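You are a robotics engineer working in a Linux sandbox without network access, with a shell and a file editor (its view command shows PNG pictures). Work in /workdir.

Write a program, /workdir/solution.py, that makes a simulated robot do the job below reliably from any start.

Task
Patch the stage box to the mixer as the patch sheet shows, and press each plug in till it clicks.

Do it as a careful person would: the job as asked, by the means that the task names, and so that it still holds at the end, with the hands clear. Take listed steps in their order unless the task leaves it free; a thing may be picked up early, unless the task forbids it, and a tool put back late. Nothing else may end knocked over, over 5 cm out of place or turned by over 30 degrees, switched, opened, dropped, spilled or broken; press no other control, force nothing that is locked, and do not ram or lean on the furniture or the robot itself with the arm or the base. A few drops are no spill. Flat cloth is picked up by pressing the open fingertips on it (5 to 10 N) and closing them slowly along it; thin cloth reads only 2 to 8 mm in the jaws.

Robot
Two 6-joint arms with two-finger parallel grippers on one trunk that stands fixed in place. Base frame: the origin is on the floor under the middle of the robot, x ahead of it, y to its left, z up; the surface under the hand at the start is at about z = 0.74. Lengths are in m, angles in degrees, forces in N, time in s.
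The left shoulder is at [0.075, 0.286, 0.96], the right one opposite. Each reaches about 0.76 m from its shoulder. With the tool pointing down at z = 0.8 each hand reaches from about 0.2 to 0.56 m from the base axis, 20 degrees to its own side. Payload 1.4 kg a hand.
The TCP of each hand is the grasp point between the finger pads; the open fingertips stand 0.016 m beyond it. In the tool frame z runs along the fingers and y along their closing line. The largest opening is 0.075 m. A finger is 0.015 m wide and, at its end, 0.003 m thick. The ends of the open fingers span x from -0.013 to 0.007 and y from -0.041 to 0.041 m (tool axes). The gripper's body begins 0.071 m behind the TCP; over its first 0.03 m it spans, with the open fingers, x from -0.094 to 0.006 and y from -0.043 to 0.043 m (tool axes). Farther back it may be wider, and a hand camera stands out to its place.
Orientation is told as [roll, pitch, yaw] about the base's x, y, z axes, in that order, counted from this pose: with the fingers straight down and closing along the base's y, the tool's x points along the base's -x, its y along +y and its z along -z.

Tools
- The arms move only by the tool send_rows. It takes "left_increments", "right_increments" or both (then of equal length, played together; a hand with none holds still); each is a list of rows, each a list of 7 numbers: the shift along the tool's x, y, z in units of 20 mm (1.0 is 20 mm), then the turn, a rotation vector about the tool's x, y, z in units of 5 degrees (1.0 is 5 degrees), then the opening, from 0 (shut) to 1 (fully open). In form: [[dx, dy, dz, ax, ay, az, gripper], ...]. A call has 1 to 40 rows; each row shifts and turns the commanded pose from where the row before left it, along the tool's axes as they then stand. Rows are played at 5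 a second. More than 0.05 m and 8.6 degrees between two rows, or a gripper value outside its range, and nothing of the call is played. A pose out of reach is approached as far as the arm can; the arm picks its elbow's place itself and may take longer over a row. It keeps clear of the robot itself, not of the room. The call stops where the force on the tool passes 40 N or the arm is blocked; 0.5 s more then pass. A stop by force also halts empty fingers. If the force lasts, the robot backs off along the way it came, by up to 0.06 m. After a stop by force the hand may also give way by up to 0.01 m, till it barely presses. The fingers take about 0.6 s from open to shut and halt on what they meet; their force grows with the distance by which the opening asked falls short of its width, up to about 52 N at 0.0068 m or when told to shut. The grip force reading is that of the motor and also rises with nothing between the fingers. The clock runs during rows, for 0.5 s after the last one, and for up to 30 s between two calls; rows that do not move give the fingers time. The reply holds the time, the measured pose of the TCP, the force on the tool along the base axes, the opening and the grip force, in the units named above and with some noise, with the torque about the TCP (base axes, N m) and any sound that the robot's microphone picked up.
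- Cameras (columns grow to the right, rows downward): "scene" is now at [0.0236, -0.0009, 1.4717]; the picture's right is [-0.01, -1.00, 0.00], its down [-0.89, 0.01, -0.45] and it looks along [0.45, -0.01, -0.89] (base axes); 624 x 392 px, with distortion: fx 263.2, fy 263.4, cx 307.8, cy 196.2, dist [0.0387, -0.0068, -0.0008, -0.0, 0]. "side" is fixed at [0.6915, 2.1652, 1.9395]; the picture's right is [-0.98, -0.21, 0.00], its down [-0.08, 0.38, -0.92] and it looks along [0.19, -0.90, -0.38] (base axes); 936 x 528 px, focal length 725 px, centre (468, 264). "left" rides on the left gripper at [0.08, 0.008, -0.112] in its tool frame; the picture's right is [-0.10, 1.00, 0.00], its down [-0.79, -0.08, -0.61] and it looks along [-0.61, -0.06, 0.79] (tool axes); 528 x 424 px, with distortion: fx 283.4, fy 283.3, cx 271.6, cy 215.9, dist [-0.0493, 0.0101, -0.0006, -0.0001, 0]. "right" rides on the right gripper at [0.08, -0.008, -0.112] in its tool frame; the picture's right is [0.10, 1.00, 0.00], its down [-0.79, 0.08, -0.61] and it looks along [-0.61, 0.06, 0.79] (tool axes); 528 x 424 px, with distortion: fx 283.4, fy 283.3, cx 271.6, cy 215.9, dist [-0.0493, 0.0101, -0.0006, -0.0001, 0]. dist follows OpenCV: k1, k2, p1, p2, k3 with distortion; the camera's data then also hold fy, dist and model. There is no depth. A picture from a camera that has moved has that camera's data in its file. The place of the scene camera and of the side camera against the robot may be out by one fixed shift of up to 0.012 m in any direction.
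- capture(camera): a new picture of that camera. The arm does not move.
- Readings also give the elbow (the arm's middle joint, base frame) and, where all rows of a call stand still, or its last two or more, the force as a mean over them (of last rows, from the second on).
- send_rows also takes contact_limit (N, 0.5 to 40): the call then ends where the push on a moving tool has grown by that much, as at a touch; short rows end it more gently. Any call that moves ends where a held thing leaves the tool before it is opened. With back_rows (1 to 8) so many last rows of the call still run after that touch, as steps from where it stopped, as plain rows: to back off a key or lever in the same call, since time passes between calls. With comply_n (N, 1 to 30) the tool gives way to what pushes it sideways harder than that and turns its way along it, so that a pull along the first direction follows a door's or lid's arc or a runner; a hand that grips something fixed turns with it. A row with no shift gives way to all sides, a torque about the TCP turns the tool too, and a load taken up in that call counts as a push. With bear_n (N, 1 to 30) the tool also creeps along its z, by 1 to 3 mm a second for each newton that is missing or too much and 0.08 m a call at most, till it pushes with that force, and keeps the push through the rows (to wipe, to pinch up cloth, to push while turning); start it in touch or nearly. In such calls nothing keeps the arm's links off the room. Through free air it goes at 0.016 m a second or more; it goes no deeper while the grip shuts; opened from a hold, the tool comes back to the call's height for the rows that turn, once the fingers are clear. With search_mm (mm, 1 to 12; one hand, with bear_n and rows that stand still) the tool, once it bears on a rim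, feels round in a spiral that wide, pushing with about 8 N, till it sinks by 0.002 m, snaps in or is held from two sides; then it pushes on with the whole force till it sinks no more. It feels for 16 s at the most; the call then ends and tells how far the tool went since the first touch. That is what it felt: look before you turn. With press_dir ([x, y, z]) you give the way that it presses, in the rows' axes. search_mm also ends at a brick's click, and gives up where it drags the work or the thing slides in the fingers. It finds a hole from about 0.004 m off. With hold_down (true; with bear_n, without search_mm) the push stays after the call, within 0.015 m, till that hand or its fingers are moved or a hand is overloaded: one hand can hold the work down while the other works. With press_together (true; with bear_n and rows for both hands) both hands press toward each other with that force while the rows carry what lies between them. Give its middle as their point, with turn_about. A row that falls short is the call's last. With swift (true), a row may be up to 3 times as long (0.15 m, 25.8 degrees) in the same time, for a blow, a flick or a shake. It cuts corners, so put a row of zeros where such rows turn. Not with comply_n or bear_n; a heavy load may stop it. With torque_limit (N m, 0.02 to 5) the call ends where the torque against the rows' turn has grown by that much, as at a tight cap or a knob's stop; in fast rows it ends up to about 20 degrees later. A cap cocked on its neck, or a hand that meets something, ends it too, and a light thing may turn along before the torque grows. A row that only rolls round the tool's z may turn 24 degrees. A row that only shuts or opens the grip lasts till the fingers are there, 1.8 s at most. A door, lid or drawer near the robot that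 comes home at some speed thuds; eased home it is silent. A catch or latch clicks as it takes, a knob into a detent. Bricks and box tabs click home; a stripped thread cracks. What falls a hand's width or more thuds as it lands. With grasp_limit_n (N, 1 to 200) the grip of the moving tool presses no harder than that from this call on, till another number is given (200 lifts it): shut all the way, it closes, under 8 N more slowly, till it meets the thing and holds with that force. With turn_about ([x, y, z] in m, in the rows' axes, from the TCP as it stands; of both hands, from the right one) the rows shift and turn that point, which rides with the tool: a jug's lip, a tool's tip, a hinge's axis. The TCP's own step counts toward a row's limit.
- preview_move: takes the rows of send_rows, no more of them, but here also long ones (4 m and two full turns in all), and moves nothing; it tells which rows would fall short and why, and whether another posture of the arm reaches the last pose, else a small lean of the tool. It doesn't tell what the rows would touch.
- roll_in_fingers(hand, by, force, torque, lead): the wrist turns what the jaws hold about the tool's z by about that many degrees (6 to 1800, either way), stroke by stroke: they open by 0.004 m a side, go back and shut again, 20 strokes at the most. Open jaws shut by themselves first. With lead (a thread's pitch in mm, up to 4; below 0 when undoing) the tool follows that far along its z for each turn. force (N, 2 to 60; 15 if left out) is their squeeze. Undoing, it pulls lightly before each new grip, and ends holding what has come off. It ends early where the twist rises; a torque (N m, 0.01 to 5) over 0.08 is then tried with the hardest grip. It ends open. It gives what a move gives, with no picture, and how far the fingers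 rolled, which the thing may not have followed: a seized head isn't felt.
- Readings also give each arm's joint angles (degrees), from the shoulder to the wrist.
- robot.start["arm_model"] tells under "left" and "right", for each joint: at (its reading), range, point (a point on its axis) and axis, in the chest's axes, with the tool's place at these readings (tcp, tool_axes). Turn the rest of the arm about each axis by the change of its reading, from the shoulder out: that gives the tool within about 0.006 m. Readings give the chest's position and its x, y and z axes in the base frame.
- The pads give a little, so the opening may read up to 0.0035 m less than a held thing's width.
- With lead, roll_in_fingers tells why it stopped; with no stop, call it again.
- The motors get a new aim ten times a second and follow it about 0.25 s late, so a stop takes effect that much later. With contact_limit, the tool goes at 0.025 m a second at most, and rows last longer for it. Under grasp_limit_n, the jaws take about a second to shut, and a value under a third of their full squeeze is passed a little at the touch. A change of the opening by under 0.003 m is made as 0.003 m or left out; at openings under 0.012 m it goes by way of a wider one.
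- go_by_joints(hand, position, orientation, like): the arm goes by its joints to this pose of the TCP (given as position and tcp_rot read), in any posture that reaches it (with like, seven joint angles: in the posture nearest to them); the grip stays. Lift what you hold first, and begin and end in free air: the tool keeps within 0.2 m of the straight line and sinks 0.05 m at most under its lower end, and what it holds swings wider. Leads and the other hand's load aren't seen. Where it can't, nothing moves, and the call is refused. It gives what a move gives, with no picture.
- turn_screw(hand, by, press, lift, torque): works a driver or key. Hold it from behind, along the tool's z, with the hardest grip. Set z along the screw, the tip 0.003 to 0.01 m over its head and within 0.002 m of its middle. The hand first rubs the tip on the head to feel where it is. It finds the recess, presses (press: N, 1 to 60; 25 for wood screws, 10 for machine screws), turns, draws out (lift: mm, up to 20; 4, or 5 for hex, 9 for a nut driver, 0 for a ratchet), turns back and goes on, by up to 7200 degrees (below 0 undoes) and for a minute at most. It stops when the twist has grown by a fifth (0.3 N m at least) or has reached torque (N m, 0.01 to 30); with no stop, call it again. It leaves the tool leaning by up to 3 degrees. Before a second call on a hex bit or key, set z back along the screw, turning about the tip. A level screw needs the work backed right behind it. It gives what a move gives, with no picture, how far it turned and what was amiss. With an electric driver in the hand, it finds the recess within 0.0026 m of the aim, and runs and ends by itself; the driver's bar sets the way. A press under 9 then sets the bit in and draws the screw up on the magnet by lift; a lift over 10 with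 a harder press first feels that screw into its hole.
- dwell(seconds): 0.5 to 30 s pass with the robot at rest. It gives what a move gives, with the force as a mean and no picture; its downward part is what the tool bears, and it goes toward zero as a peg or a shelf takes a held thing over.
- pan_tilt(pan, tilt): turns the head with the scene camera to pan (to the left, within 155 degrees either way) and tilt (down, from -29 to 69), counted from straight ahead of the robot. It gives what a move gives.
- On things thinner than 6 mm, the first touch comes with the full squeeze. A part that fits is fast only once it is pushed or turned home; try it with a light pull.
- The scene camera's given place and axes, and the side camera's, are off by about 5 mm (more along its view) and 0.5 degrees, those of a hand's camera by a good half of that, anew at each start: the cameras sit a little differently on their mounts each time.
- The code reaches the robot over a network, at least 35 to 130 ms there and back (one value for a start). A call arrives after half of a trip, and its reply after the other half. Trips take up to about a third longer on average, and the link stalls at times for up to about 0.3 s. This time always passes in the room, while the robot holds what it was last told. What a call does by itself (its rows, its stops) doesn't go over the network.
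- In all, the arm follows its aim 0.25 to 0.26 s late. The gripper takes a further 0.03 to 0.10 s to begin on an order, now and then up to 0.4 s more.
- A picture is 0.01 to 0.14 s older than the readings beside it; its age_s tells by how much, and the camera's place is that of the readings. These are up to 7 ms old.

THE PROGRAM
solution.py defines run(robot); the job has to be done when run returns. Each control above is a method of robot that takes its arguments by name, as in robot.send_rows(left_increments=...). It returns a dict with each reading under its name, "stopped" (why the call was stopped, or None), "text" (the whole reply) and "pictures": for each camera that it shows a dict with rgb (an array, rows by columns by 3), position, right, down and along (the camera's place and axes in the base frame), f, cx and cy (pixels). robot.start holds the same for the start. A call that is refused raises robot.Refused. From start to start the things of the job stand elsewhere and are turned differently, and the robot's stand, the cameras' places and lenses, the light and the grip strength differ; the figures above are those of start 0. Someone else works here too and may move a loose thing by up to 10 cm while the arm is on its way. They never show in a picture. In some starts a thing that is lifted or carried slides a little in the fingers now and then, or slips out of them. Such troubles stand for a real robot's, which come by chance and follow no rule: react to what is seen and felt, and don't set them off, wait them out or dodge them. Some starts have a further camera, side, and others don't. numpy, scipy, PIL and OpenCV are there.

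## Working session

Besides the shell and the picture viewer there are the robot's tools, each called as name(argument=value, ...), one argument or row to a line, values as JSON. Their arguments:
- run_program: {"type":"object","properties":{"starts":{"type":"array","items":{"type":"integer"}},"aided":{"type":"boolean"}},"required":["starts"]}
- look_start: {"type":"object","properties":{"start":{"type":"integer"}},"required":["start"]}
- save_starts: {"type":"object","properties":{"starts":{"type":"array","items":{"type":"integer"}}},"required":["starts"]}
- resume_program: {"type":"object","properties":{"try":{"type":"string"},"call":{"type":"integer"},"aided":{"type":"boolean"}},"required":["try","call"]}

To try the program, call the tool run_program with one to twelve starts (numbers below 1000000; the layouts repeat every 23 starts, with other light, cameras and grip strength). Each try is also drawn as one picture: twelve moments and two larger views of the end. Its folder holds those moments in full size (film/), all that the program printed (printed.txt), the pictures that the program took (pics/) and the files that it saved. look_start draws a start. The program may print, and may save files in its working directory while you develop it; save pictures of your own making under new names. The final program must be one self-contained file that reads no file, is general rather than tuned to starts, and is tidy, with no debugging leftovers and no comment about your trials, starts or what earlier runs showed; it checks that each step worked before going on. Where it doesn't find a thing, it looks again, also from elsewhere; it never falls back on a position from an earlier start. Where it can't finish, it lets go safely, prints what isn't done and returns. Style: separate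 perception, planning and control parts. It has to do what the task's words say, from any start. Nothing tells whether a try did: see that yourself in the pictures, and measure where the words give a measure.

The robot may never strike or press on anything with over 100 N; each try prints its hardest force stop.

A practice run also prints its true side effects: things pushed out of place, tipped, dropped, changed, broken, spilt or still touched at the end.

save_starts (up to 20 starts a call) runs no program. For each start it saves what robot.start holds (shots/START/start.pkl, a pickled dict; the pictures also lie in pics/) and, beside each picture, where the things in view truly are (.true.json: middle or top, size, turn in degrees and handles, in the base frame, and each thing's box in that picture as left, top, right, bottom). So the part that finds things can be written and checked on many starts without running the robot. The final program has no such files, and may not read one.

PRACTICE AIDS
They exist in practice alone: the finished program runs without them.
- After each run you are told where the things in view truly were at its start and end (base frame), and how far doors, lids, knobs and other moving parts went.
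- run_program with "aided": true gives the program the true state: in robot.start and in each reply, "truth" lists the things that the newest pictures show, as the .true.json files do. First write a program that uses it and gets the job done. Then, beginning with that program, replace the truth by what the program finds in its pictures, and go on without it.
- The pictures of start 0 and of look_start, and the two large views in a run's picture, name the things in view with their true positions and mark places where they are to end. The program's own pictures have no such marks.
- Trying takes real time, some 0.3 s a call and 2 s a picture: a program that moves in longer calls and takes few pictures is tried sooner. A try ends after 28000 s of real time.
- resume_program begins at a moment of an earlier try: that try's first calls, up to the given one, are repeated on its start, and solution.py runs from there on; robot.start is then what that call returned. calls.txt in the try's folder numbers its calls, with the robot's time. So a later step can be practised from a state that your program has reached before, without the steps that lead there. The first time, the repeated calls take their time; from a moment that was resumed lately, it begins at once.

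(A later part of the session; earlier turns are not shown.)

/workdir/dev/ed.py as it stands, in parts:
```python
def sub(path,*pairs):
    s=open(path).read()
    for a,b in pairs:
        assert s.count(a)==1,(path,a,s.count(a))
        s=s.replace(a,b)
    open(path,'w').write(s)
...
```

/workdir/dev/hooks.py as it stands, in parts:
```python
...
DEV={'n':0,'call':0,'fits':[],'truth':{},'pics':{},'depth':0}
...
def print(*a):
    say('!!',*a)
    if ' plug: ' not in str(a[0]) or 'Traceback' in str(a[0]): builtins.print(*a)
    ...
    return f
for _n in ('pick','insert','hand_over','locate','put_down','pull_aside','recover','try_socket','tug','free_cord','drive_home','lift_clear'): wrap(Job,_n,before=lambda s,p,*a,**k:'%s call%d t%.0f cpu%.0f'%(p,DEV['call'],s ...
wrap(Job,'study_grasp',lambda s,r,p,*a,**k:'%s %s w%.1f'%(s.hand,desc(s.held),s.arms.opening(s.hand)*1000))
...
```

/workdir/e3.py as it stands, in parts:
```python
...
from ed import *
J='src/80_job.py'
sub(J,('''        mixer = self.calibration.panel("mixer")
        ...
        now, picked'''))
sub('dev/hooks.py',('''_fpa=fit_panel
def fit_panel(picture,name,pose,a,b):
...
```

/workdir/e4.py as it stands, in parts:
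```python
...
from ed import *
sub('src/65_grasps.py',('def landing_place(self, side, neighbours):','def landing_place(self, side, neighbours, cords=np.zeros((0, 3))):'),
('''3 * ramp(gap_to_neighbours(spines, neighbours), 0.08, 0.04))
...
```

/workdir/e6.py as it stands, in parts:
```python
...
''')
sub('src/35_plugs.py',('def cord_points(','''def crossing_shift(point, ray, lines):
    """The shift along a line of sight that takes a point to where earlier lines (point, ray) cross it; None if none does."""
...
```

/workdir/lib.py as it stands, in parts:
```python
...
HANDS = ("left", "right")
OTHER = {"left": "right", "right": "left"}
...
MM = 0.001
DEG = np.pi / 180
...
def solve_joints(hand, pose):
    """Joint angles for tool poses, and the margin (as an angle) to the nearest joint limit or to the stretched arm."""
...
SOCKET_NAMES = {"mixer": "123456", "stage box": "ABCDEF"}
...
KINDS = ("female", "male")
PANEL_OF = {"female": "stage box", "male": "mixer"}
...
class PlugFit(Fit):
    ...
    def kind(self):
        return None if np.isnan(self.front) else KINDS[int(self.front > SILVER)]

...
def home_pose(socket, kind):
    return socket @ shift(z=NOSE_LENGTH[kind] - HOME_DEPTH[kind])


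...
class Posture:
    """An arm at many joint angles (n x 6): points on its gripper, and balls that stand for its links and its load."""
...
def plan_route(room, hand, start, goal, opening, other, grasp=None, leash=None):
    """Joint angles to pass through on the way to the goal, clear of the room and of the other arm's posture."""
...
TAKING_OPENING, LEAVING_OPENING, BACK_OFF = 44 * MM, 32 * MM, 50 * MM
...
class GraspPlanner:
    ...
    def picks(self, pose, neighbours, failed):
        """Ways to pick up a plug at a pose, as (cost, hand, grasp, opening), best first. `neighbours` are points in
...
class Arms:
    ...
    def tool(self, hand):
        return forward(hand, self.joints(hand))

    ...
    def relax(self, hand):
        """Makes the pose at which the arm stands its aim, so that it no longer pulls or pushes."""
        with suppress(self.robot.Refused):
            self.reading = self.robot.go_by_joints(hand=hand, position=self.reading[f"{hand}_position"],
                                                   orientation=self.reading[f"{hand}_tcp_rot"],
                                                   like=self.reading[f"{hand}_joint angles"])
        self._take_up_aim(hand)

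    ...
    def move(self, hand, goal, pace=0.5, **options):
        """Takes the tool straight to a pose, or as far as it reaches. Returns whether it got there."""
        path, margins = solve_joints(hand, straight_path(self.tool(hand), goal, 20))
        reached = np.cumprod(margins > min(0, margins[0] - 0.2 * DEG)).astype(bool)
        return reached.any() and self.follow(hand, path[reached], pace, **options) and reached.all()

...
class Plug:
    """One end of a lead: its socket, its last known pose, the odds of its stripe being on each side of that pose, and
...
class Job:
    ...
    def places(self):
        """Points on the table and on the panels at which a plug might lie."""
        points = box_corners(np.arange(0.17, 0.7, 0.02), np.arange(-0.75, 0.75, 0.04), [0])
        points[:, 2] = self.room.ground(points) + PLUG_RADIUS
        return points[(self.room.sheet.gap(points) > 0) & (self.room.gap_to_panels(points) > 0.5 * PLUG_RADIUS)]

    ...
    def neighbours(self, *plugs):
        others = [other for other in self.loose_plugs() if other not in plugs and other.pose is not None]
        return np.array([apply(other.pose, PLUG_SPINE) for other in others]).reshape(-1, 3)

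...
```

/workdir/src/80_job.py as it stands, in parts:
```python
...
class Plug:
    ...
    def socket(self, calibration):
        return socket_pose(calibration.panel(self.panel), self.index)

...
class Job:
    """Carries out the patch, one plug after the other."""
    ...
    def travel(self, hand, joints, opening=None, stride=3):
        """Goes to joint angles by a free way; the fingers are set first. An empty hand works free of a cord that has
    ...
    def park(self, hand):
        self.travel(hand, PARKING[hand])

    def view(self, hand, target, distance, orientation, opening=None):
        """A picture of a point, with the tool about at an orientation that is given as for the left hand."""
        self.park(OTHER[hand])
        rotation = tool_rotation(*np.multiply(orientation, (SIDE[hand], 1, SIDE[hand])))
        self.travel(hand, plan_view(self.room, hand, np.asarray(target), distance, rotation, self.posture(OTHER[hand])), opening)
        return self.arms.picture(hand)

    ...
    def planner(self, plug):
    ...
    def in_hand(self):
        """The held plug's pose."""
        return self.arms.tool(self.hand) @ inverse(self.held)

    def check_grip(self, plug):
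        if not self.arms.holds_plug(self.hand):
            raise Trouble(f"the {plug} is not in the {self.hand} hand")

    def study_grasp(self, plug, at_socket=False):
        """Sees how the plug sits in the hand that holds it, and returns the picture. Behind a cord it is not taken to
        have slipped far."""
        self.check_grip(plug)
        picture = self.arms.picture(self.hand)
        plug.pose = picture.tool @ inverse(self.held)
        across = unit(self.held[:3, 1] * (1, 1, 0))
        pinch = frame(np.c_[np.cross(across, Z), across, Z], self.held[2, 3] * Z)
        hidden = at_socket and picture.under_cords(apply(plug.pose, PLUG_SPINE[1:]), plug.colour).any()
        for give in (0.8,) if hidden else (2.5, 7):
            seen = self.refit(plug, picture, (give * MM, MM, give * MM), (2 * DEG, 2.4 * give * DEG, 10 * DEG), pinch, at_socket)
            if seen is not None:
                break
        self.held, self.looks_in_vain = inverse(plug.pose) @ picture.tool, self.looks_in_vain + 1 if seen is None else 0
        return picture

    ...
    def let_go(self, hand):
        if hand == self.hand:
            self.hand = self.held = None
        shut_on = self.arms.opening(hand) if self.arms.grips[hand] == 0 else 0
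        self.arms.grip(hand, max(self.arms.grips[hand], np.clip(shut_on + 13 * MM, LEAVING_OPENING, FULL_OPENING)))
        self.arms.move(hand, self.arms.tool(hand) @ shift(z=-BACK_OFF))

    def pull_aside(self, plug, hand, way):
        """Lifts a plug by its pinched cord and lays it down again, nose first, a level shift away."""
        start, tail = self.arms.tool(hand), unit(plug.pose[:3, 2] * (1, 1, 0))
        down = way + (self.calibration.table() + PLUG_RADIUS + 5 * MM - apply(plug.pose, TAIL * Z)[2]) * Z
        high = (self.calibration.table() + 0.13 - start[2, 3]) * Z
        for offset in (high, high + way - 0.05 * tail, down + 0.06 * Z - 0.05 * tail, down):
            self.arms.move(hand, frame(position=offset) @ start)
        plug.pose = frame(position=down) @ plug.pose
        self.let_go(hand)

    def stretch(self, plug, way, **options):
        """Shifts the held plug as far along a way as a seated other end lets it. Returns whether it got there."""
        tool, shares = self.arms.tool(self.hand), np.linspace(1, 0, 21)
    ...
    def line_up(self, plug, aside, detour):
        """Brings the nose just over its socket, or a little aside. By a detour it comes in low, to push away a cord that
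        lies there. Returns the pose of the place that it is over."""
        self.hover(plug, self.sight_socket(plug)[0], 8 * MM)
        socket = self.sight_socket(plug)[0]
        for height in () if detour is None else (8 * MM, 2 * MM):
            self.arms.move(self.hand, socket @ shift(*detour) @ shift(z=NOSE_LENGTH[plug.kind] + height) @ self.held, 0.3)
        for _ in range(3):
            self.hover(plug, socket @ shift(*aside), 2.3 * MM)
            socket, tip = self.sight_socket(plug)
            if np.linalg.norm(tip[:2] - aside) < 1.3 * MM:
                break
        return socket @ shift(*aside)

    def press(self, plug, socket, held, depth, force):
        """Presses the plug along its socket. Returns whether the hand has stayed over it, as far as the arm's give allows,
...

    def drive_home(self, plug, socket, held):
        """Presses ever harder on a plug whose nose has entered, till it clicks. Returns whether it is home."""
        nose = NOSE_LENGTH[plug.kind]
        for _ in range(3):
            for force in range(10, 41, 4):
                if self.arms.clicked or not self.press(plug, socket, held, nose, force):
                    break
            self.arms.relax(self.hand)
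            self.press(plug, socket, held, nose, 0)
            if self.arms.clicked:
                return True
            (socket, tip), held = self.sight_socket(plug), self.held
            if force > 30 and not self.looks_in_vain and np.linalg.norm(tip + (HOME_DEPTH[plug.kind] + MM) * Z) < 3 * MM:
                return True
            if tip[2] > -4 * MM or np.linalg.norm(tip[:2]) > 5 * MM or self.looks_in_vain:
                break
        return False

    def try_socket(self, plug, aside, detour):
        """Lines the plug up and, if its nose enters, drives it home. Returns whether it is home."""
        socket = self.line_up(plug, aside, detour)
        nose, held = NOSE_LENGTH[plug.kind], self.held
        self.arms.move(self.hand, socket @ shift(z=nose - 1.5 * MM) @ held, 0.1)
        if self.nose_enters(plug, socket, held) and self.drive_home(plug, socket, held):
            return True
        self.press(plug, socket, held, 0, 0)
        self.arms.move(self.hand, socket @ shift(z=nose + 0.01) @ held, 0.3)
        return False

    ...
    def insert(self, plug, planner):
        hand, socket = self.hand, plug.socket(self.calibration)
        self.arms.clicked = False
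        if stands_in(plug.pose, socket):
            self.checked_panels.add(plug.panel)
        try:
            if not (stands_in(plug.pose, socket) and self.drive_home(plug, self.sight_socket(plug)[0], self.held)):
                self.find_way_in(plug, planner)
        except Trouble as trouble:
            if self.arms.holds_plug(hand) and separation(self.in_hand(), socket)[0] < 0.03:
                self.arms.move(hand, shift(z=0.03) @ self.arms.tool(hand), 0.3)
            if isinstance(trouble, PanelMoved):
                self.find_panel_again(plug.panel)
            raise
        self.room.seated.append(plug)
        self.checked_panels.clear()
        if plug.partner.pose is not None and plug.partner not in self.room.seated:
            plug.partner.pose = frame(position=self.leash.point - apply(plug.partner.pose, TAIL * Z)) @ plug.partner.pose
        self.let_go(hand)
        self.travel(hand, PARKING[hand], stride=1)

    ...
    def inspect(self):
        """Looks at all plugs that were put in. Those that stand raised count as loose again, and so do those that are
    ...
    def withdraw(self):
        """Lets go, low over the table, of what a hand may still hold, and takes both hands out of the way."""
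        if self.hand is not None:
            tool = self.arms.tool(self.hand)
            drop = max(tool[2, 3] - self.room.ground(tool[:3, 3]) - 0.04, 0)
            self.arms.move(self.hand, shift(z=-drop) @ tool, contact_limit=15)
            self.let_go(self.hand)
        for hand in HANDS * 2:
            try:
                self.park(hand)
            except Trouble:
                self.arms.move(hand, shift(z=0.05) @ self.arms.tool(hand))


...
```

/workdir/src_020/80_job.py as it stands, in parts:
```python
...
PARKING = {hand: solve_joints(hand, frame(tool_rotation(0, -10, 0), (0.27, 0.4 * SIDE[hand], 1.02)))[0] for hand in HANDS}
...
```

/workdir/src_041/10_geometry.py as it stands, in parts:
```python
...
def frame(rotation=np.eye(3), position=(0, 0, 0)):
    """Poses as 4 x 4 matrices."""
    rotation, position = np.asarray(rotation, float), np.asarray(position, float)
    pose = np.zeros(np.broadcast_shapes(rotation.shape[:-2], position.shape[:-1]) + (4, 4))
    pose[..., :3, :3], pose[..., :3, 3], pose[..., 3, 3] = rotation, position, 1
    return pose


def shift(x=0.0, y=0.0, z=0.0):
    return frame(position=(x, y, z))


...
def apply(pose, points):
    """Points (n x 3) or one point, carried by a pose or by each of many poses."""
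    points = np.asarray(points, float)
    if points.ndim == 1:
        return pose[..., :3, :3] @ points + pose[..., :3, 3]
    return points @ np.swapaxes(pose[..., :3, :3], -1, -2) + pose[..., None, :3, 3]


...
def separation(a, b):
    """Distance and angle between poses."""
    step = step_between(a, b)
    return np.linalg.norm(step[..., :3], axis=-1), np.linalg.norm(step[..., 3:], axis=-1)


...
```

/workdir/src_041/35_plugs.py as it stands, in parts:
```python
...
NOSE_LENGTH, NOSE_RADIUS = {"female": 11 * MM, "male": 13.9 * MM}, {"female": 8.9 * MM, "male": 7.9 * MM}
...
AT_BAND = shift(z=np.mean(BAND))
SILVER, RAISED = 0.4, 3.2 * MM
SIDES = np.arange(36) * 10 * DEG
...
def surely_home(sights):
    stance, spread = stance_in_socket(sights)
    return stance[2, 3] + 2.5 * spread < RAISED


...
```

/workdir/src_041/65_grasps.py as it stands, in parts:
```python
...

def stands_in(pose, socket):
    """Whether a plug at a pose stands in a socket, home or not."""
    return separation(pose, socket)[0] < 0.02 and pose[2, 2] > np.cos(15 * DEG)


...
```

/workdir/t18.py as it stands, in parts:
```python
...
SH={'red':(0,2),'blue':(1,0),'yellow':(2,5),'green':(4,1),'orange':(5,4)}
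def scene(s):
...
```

```bash
cd /workdir && cat > e8.py <<'EOF'
import sys;sys.path.insert(0,'dev')
from ed import *
sub('src/35_plugs.py',("SILVER, RAISED = 0.4, 3.2 * MM","SILVER, RAISED = 0.4, 1.6 * MM"),
 ("stance[2, 3] + 2.5 * spread < RAISED","stance[2, 3] + 3 * spread < 2 * RAISED"))
J='src/80_job.py'
sub(J,
('''    def view(self, hand, target''','''    def retire(self, hand):
        """Parks an empty hand warily; where it cannot get away, it rises a little and tries once more."""
        for _ in range(2):
            try:
                return self.travel(hand, PARKING[hand], stride=1)
            except Trouble:
                self.arms.move(hand, shift(z=0.05) @ self.arms.tool(hand))

    def view(self, hand, target'''),
('''        self.check_grip(plug)
        if not stands_in(pose, planner.socket) and not self.arms.move''','''        self.check_grip(plug)
        if stands_in(pose, planner.socket, 0.01):
            return self.press_again(plug)
        if not stands_in(pose, planner.socket) and not self.arms.move'''),
('''        lies there. Returns the pose of the place that it is over."""''','''        lies there. Returns the pose of that place, or None if the nose is kept away from it."""'''),
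('''                break
        return socket @ shift(*aside)
''','''                break
        return socket @ shift(*aside) if np.linalg.norm(tip[:2] - aside / 2) < 4.5 * MM else None
'''),
('''    def drive_home(self, plug, socket, held):
        """Presses ever harder on a plug whose nose has entered, till it clicks. Returns whether it is home."""
        nose = NOSE_LENGTH[plug.kind]
        for _ in range(3):
            for force in range(10, 41, 4):
                if self.arms.clicked or not self.press(plug, socket, held, nose, force):
                    break
            self.arms.relax(self.hand)
            self.press(plug, socket, held, nose, 0)
            if self.arms.clicked:
''','''    def bear_down(self, plug, socket, held):
        """Presses ever harder till the plug clicks, and eases off in two steps, as the arm springs back from the first.
        Returns the force that it came to."""
        nose = NOSE_LENGTH[plug.kind]
        for force in range(10, 41, 4):
            if self.arms.clicked or not self.press(plug, socket, held, nose, force):
                break
        self.arms.relax(self.hand)
        self.arms.relax(self.hand)
        self.press(plug, socket, held, nose, 0)
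        return force

    def drive_home(self, plug, socket, held):
        """Presses on a plug whose nose has entered. Returns whether it is home, by its click or else by its looks."""
        for _ in range(3):
            force = self.bear_down(plug, socket, held)
            if self.arms.clicked:
'''),
('''        socket = self.line_up(plug, aside, detour)
        nose, held''','''        socket = self.line_up(plug, aside, detour)
        if socket is None:
            return False
        nose, held'''),
('''            raise
        self.room.seated.append(plug)
''','''            raise
        self.leave_seated(plug)

    def press_again(self, plug):
        """Presses home a plug that has risen in its socket. That gives no second click, so the next inspection tells."""
        nose, self.arms.clicked = NOSE_LENGTH[plug.kind], False
        upright = frame(plug.socket(self.calibration)[:3, :3], apply(self.in_hand(), -nose * Z)) @ shift(z=nose)
        self.bear_down(plug, upright, self.held)
        self.leave_seated(plug)

    def leave_seated(self, plug):
        hand = self.hand
        self.room.seated.append(plug)
'''),
('''                    self.let_go(hand)
                    with suppress(Trouble):
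                        self.travel(hand, PARKING[hand], stride=1)
''','''                    self.let_go(hand)
                self.retire(hand)
'''),
('''        for hand in HANDS * 2:
            try:
                self.park(hand)
            except Trouble:
                self.arms.move(hand, shift(z=0.05) @ self.arms.tool(hand))
''','''        for hand in HANDS * 2:
            self.retire(hand)
'''))
sub('src/65_grasps.py',('''def stands_in(pose, socket):''','''def stands_in(pose, socket, leeway=0.02):'''),("separation(pose, socket)[0] < 0.02 and","separation(pose, socket)[0] < leeway and"))
EOF
python3 e8.py && diff -r src src_041 | head -150; grep -n "def shift" -A4 src/10_geometry.py; grep -n "go_by" -B1 runs/041_start109/calls.txt | head -12
```

```text
diff -r src/35_plugs.py src_041/35_plugs.py
14c14
< SILVER, RAISED = 0.4, 1.6 * MM
---
> SILVER, RAISED = 0.4, 3.2 * MM
246c246
<     return stance[2, 3] + 3 * spread < 2 * RAISED
---
>     return stance[2, 3] + 2.5 * spread < RAISED
diff -r src/65_grasps.py src_041/65_grasps.py
31c31
< def stands_in(pose, socket, leeway=0.02):
---
> def stands_in(pose, socket):
33c33
<     return separation(pose, socket)[0] < leeway and pose[2, 2] > np.cos(15 * DEG)
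---
>     return separation(pose, socket)[0] < 0.02 and pose[2, 2] > np.cos(15 * DEG)
diff -r src/80_job.py src_041/80_job.py
114,121d113
<     def retire(self, hand):
<         """Parks an empty hand warily; where it cannot get away, it rises a little and tries once more."""
<         for _ in range(2):
<             try:
<                 return self.travel(hand, PARKING[hand], stride=1)
<             except Trouble:
<                 self.arms.move(hand, shift(z=0.05) @ self.arms.tool(hand))
< 
489,490d480
<         if stands_in(pose, planner.socket, 0.01):
<             return self.press_again(plug)
572c562
<         lies there. Returns the pose of that place, or None if the nose is kept away from it."""
---
>         lies there. Returns the pose of the place that it is over."""
582c572
<         return socket @ shift(*aside) if np.linalg.norm(tip[:2] - aside / 2) < 4.5 * MM else None
---
>         return socket @ shift(*aside)
607,618d596
<     def bear_down(self, plug, socket, held):
<         """Presses ever harder till the plug clicks, and eases off in two steps, as the arm springs back from the first.
<         Returns the force that it came to."""
<         nose = NOSE_LENGTH[plug.kind]
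<         for force in range(10, 41, 4):
<             if self.arms.clicked or not self.press(plug, socket, held, nose, force):
<                 break
<         self.arms.relax(self.hand)
<         self.arms.relax(self.hand)
<         self.press(plug, socket, held, nose, 0)
<         return force
< 
620c598,599
<         """Presses on a plug whose nose has entered. Returns whether it is home, by its click or else by its looks."""
---
>         """Presses ever harder on a plug whose nose has entered, till it clicks. Returns whether it is home."""
>         nose = NOSE_LENGTH[plug.kind]
622c601,605
<             force = self.bear_down(plug, socket, held)
---
>             for force in range(10, 41, 4):
>                 if self.arms.clicked or not self.press(plug, socket, held, nose, force):
>                     break
>             self.arms.relax(self.hand)
>             self.press(plug, socket, held, nose, 0)
635,636d617
<         if socket is None:
<             return False
669,679d649
<         self.leave_seated(plug)
< 
<     def press_again(self, plug):
<         """Presses home a plug that has risen in its socket. That gives no second click, so the next inspection tells."""
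<         nose, self.arms.clicked = NOSE_LENGTH[plug.kind], False
<         upright = frame(plug.socket(self.calibration)[:3, :3], apply(self.in_hand(), -nose * Z)) @ shift(z=nose)
<         self.bear_down(plug, upright, self.held)
<         self.leave_seated(plug)
< 
<     def leave_seated(self, plug):
<         hand = self.hand
710c680,681
<                 self.retire(hand)
---
>                     with suppress(Trouble):
>                         self.travel(hand, PARKING[hand], stride=1)
796c767,770
<             self.retire(hand)
---
>             try:
>                 self.park(hand)
>             except Trouble:
>                 self.arms.move(hand, shift(z=0.05) @ self.arms.tool(hand))
27:def shift(x=0.0, y=0.0, z=0.0):
28-    return frame(position=(x, y, z))
29-
30-
31-def inverse(pose):
146-146 206.4 s send_rows
147:147 207.2 s go_by_joints
--
260-260 331.7 s send_rows
261:261 332.6 s go_by_joints
--
374-374 465.0 s send_rows
375:375 465.8 s go_by_joints
--
486-486 600.0 s send_rows
487:487 600.9 s go_by_joints
--
```

```bash
cd /workdir && python3 - <<'EOF'
import sys;sys.path.insert(0,'dev')
from ed import *
sub('src/80_job.py',("tip[:2] - aside / 2) < 4.5 * MM","tip[:2] - aside) < 4.5 * MM"))
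sub('dev/hooks.py',("'drive_home','lift_clear')","'drive_home','lift_clear','press_again')"))
h=open('dev/hooks.py').read()
h+='''
_lis=Job.look_into_sockets
def _forced(self,plugs):
    if 'force' not in DEV:
        g=np.random.default_rng(int(abs(self.arms.robot.start['left_position'][0])*1e4+abs(self.arms.robot.start['right_position'][1])*1e4))
        f=[p for p in self.plugs if p.kind=='female'];k=g.permutation(5)
        DEV['force']={f[k[0]],f[k[1]],f[k[2]].partner if g.random()<.5 else f[k[2]]}
    r=_lis(self,plugs)
    return {p:h+3*MM*(p in DEV['force']) for p,h in r.items()}
Job.look_into_sockets=_forced
_pa=Job.press_again
def _again(self,plug):
    DEV.get('force',set()).discard(plug)
    return _pa(self,plug)
Job.press_again=_again
'''
open('dev/hooks_force.py','w').write(h)
EOF
python3 build.py && python3 build.py dev/hooks_force.py && python3 -c "
import solution,inspect
print(inspect.getsource(solution.Job.leave_seated))" && cat t60.py | head -50
```

```text
    def leave_seated(self, plug):
        hand = self.hand
        self.room.seated.append(plug)
        self.checked_panels.clear()
        if plug.partner.pose is not None and plug.partner not in self.room.seated:
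            plug.partner.pose = frame(position=self.leash.point - apply(plug.partner.pose, TAIL * Z)) @ plug.partner.pose
        self.let_go(hand)
        self.travel(hand, PARKING[hand], stride=1)

"""offline dry run of the planner: order, grasps, routes"""
from t18 import *
from multiprocessing import Pool
def arch(room,T):
    pts=apply(T,np.array([(0,0,0),(.09,0,-.11),(-.09,0,-.08)]))
    return max([0]+[(CORD_LENGTH-.02-sum(np.linalg.norm(pts-apply(e.socket(room.calibration),TAIL*Z),axis=1) for e in (p,p.partner))).max()/2 for p in room.seated if p.partner in room.seated])
def one(s):
    A=[]
    TT,cal,room=scene(s);J=Job.__new__(Job);J.calibration,J.room,J.plugs=cal,room,[]
    for col in SH:
        ends=[Plug(col,k,SOCKET_NAMES[PANEL_OF[k]][SH[col][i]]) for i,k in enumerate(KINDS)];ends[0].partner,ends[1].partner=ends[::-1];J.plugs+=ends
        for e in ends:
            if str(e) not in TT or str(e.partner) not in TT: return '%d missing'%s
            c,o=np.array(TT[str(e)]['centre']),np.array(TT[str(e.partner)]['centre']);d=(c-o)*np.sign(c[1]-o[1]);e.pose=lying_poses(c,np.arctan2(-d[0],d[1]))@shift(z=.009)
    txt='%2d x%.2f'%(s,cal.places[0][0]);t0=time.process_time()
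    while J.loose_plugs():
        p=min(J.loose_plugs(),key=J.awkwardness);P=J.planner(p);ops=P.picks(p.pose,J.neighbours(p),[]);txt+=' | %s%s'%(p.colour[0],p.kind[0].upper())
        try:
            cost,h,g,op=ops[0];M=None;n=0;i=lambda v:(v*100).round().astype(int)
            if J.may_be_entwined(p):
                l=P.landing_place(np.sign(J.off_mixer(p)),J.neighbours(p,p.partner));q=P.hoist(h,g,p.pose,l);q=[q]+P.lowering(h,g,forward(h,q)@inverse(g),l);p.partner.pose=l
                txt+='L%s'%i(apply(inverse(cal.panel('stage box'))@l,.03*Z)[:2])
                if len(q):
                    T=forward(h,q[0])@inverse(g);T2=forward(h,q[-1])@inverse(g);txt+=' n%d z%.2f t%.1f r%.0f,%.0f'%(len(q),T[2,3],T[2,2],separation(T,p.pose)[1]/DEG,separation(T,T2)[1]/DEG)
                    txt+=' v%d'%len(plan_route(room,h,solve_joints(h,shift(z=.06)@p.pose@g)[0],q[0],HELD_OPENING,Posture(OTHER[h],PARKING[OTHER[h]],.03),g,J.leash))
                else: txt+='NONE'
                P=J.planner(p)
            while P.insertion_cost(h,g)>=max(3.5,P.cost_to_go(h,g)+.5):
                g0=g;g,M=P.next_hand_over(h,g);h=OTHER[h];n+=1;A.append((max(arch(room,M@g0),arch(room,M@g)),P.meeting(OTHER[h],g0,g,M)[1],float(posture_cost(h,M@g)+posture_cost(OTHER[h],M@g0)),P.leash_cost(M[None])[0],drape_cost(P.hang(M[None]),g)[0]+drape_cost(P.hang(M[None]),g0)[0],M[2,3]))
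            txt+=' %.1f H%d b%.0f'%(cost,n,np.arccos(-g[2,2])/DEG)
        except (Trouble,IndexError) as e: txt+=' !!'+str(e)[:12]
        room.seated.append(p)
        if p.partner not in room.seated: p.partner.pose=frame(position=J.leash.point-apply(p.partner.pose,TAIL*Z))@p.partner.pose
    return txt+' %.0fs'%(time.process_time()-t0)+'\n     arch %s; last5 arch,cost,post,leash,drape,z %s'%((np.array(A)[:,0]*1000).round().astype(int),np.array(A)[-5:].mean(0).round(2))
if __name__=='__main__':
    for t in Pool(2).map(one,list(map(int,sys.argv[1:]))): print(t)
```

```bash
cd /workdir && cat > t87.py <<'EOF'
from t18 import *
from multiprocessing import Pool
def one(s):
    TT,cal,room=scene(s);J=Job.__new__(Job);J.calibration,J.room,J.plugs=cal,room,[]
    for col in SH:
        ends=[Plug(col,k,SOCKET_NAMES[PANEL_OF[k]][SH[col][i]]) for i,k in enumerate(KINDS)];ends[0].partner,ends[1].partner=ends[::-1];J.plugs+=ends
    txt='%2d x%.2f'%(s,cal.places[0][0])
    for p in sorted(J.plugs,key=lambda p:(p.kind,p.index)):
        room.seated=[q for q in J.plugs if q is not p];p.pose=home_pose(p.socket(cal),p.kind)@shift(z=.002)
        P=J.planner(p);ops=P.picks(p.pose,J.neighbours(p),[]);txt+=' |%s%s'%(p.colour[0],p.kind[0].upper())
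        try:
            c,h,g,o=ops[0];q,m=solve_joints(h,p.pose@g@shift(z=-BACK_OFF))
            txt+=' %.1f %s b%.0f f%.0f'%(c,h[0],np.arccos(-g[2,2])/DEG,np.arctan2(g[1,2],g[0,2])/DEG)
            if m<.5*DEG: txt+=' UNREACH'
            plan_route(room,h,PARKING[h],q,o,Posture(OTHER[h],PARKING[OTHER[h]],.075))
        except (Trouble,IndexError) as e: txt+=' !!'+str(e)[:12]
    return txt
if __name__=='__main__':
    for t in Pool(2).map(one,range(23)): print(t)
EOF
time python3 t87.py
```

```text
278 56
 0 x0.39 |rF 1.1 l b32 f-30 |bF 3.4 r b19 f-15 |yF 1.9 r b19 f15 |gF 0.8 r b19 f45 |oF 1.1 r b19 f30 |bM 0.2 l b19 f0 |gM 0.2 r b19 f0 |rM 0.2 r b19 f0 |oM 0.2 r b19 f0 |yM 0.2 r b19 f0
 1 x0.49 |rF 2.3 l b45 f-45 |bF 5.0 r b45 f0 |yF 2.2 r b32 f15 |gF 2.8 r b32 f-15 |oF 1.4 r b32 f30 |bM 0.2 r b19 f0 |gM 0.2 r b19 f0 |rM 0.2 r b19 f0 |oM 0.2 r b19 f0 |yM 0.2 r b19 f0
 2 x0.40 |rF 0.9 l b19 f-30 |bF 3.7 l b19 f0 |yF 2.2 r b32 f15 |gF 1.1 r b19 f45 |oF 1.2 r b19 f30 |bM 0.2 l b19 f0 |gM 0.2 l b19 f0 |rM 0.2 r b19 f0 |oM 0.2 r b19 f0 |yM 0.2 r b19 f0
 3 x0.46 |rF 1.3 l b32 f-30 |bF 5.1 r b45 f0 |yF 2.5 r b32 f15 |gF 2.9 r b32 f-15 |oF 1.3 r b32 f45 |bM 0.2 l b19 f0 |gM 0.2 l b19 f0 |rM 0.2 r b19 f0 |oM 0.2 r b19 f0 |yM 0.2 r b19 f0
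 4 x0.40 |rF 1.1 l b32 f-30 |bF 3.9 r b19 f-15 |yF 2.1 r b32 f15 |gF 0.8 r b19 f45 |oF 1.2 r b19 f30 |bM 0.2 l b19 f0 |gM 0.2 r b19 f0 |rM 0.2 r b19 f0 |oM 0.2 r b19 f0 |yM 0.2 r b19 f0
 5 x0.46 |rF 1.4 l b45 f-45 |bF 4.6 r b32 f-15 |yF 2.0 r b32 f15 |gF 1.5 r b19 f45 |oF 1.2 r b32 f45 |bM 0.2 r b19 f0 |gM 0.2 r b19 f0 |rM 0.2 r b19 f0 |oM 0.2 r b19 f0 |yM 0.2 r b19 f0
 6 x0.40 |rF 1.1 l b32 f-30 |bF 4.5 l b32 f15 |yF 1.9 r b32 f15 |gF 0.8 r b19 f45 |oF 1.2 r b19 f30 |bM 0.2 l b19 f0 |gM 0.2 l b19 f0 |rM 0.2 r b19 f0 |oM 0.2 r b19 f0 |yM 0.2 r b19 f0
 7 x0.45 |rF 1.5 l b45 f-45 |bF 4.3 r b32 f-15 |yF 2.0 r b32 f15 |gF 1.2 r b19 f45 |oF 1.2 r b32 f45 |bM 0.2 r b19 f0 |gM 0.2 r b19 f0 |rM 0.2 r b19 f0 |oM 0.2 r b19 f0 |yM 0.2 r b19 f0
 8 x0.34 |rF 1.0 l b19 f-30 |bF 3.2 r b19 f-15 |yF 2.2 r b19 f15 |gF 0.8 r b19 f45 |oF 1.2 r b19 f30 |bM 0.2 r b19 f-15 |gM 0.2 r b19 f0 |rM 0.2 r b19 f0 |oM 0.2 r b19 f0 |yM 0.2 r b19 f0
 9 x0.44 |rF 1.3 l b45 f-45 |bF 4.6 r b32 f-15 |yF 1.9 r b32 f15 |gF 1.1 r b19 f45 |oF 1.2 r b19 f30 |bM 0.2 l b19 f0 |gM 0.2 r b19 f0 |rM 0.2 r b19 f0 |oM 0.2 r b19 f0 |yM 0.2 r b19 f0
10 x0.43 |rF 1.4 l b45 f-45 |bF 4.3 r b32 f-15 |yF 2.1 r b32 f15 |gF 0.9 r b19 f45 |oF 1.2 r b19 f30 |bM 0.2 r b19 f0 |gM 0.2 r b19 f0 |rM 0.2 r b19 f0 |oM 0.2 r b19 f0 |yM 0.2 r b19 f0
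11 x0.44 |rF 1.1 l b32 f-30 |bF 4.9 l b45 f0 |yF 2.4 r b32 f15 |gF 2.7 r b32 f-15 |oF 1.3 r b32 f45 |bM 0.2 l b19 f0 |gM 0.2 l b19 f0 |rM 0.2 r b19 f0 |oM 0.2 r b19 f0 |yM 0.2 r b19 f0
12 x0.39 |rF 1.3 l b45 f-45 |bF 3.1 r b19 f-15 |yF 1.9 r b19 f15 |gF 0.8 r b19 f45 |oF 1.1 r b19 f30 |bM 0.2 l b19 f0 |gM 0.2 r b19 f0 |rM 0.2 r b19 f0 |oM 0.2 r b19 f0 |yM 0.2 r b19 f0
13 x0.39 |rF 1.1 l b32 f-30 |bF 4.3 l b32 f15 |yF 2.0 r b32 f15 |gF 0.8 r b19 f45 |oF 1.2 r b19 f30 |bM 0.2 l b19 f0 |gM 0.2 l b19 f0 |rM 0.2 r b19 f0 |oM 0.2 r b19 f0 |yM 0.2 r b19 f0
14 x0.44 |rF 1.1 l b32 f-30 |bF 4.2 l b32 f15 |yF 2.9 r b45 f15 |gF 3.0 l b45 f-15 |oF 1.3 r b32 f45 |bM 0.2 l b19 f0 |gM 0.2 l b19 f0 |rM 0.2 l b19 f0 |oM 0.2 r b19 f0 |yM 0.2 r b19 f0
15 x0.38 |rF 0.9 l b19 f-30 |bF 3.3 l b19 f0 |yF 2.0 r b32 f15 |gF 0.8 r b19 f45 |oF 1.2 r b19 f30 |bM 0.2 l b19 f0 |gM 0.2 l b19 f0 |rM 0.2 r b19 f0 |oM 0.2 r b19 f0 |yM 0.2 r b19 f0
16 x0.34 |rF 0.9 l b19 f-30 |bF 3.1 l b19 f0 |yF 2.1 r b32 f15 |gF 0.8 r b19 f45 |oF 1.2 r b19 f30 |bM 0.2 l b19 f0 |gM 0.2 l b19 f0 |rM 0.2 l b19 f0 |oM 0.6 l b19 f-15 |yM 0.3 r b19 f0
17 x0.40 |rF 0.9 l b19 f-30 |bF 3.6 l b19 f0 |yF 2.2 r b32 f15 |gF 1.1 r b19 f45 |oF 1.2 r b19 f30 |bM 0.2 l b19 f0 |gM 0.2 l b19 f0 |rM 0.2 r b19 f0 |oM 0.2 r b19 f0 |yM 0.2 r b19 f0
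18 x0.39 |rF 1.1 l b32 f-30 |bF 3.5 r b19 f-15 |yF 2.0 r b19 f15 |gF 0.8 r b19 f45 |oF 1.2 r b19 f30 |bM 0.2 l b19 f0 |gM 0.2 l b19 f0 |rM 0.2 r b19 f0 |oM 0.2 r b19 f0 |yM 0.2 r b19 f0
19 x0.49 |rF 2.1 l b45 f-45 |bF 4.8 r b45 f-15 |yF 2.3 r b32 f15 |gF 2.6 r b32 f-15 |oF 1.4 r b32 f30 |bM 0.2 r b32 f-15 |gM 0.2 r b19 f0 |rM 0.2 r b19 f0 |oM 0.2 r b19 f0 |yM 0.2 r b19 f0
20 x0.44 |rF 1.3 l b45 f-45 |bF 4.9 r b32 f-15 |yF 1.9 r b32 f15 |gF 1.2 r b19 f45 |oF 1.2 r b32 f45 |bM 0.2 l b19 f0 |gM 0.2 r b19 f0 |rM 0.2 r b19 f0 |oM 0.2 r b19 f0 |yM 0.2 r b19 f0
21 x0.44 |rF 1.0 l b32 f-30 |bF 4.2 l b32 f0 |yF 2.5 r b32 f15 |gF 1.6 r b19 f45 |oF 1.3 r b32 f45 |bM 0.2 l b19 f0 |gM 0.2 l b19 f0 |rM 0.2 r b19 f0 |oM 0.2 r b19 f0 |yM 0.2 r b19 f0
22 x0.41 |rF 1.0 l b19 f-30 |bF 3.9 l b32 f15 |yF 2.1 r b32 f15 |gF 1.0 r b19 f45 |oF 1.2 r b19 f30 |bM 0.2 l b19 f0 |gM 0.2 l b19 f0 |rM 0.2 r b19 f0 |oM 0.2 r b19 f0 |yM 0.2 r b19 f0
real	0m23.296s
user	0m44.429s
sys	0m0.469s
```

```bash
cd /workdir && rm -rf src_042 && cp -r src src_042 && tail -5 solution.py
```

```text
_pa=Job.press_again
def _again(self,plug):
    DEV.get('force',set()).discard(plug)
    return _pa(self,plug)
Job.press_again=_again
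```

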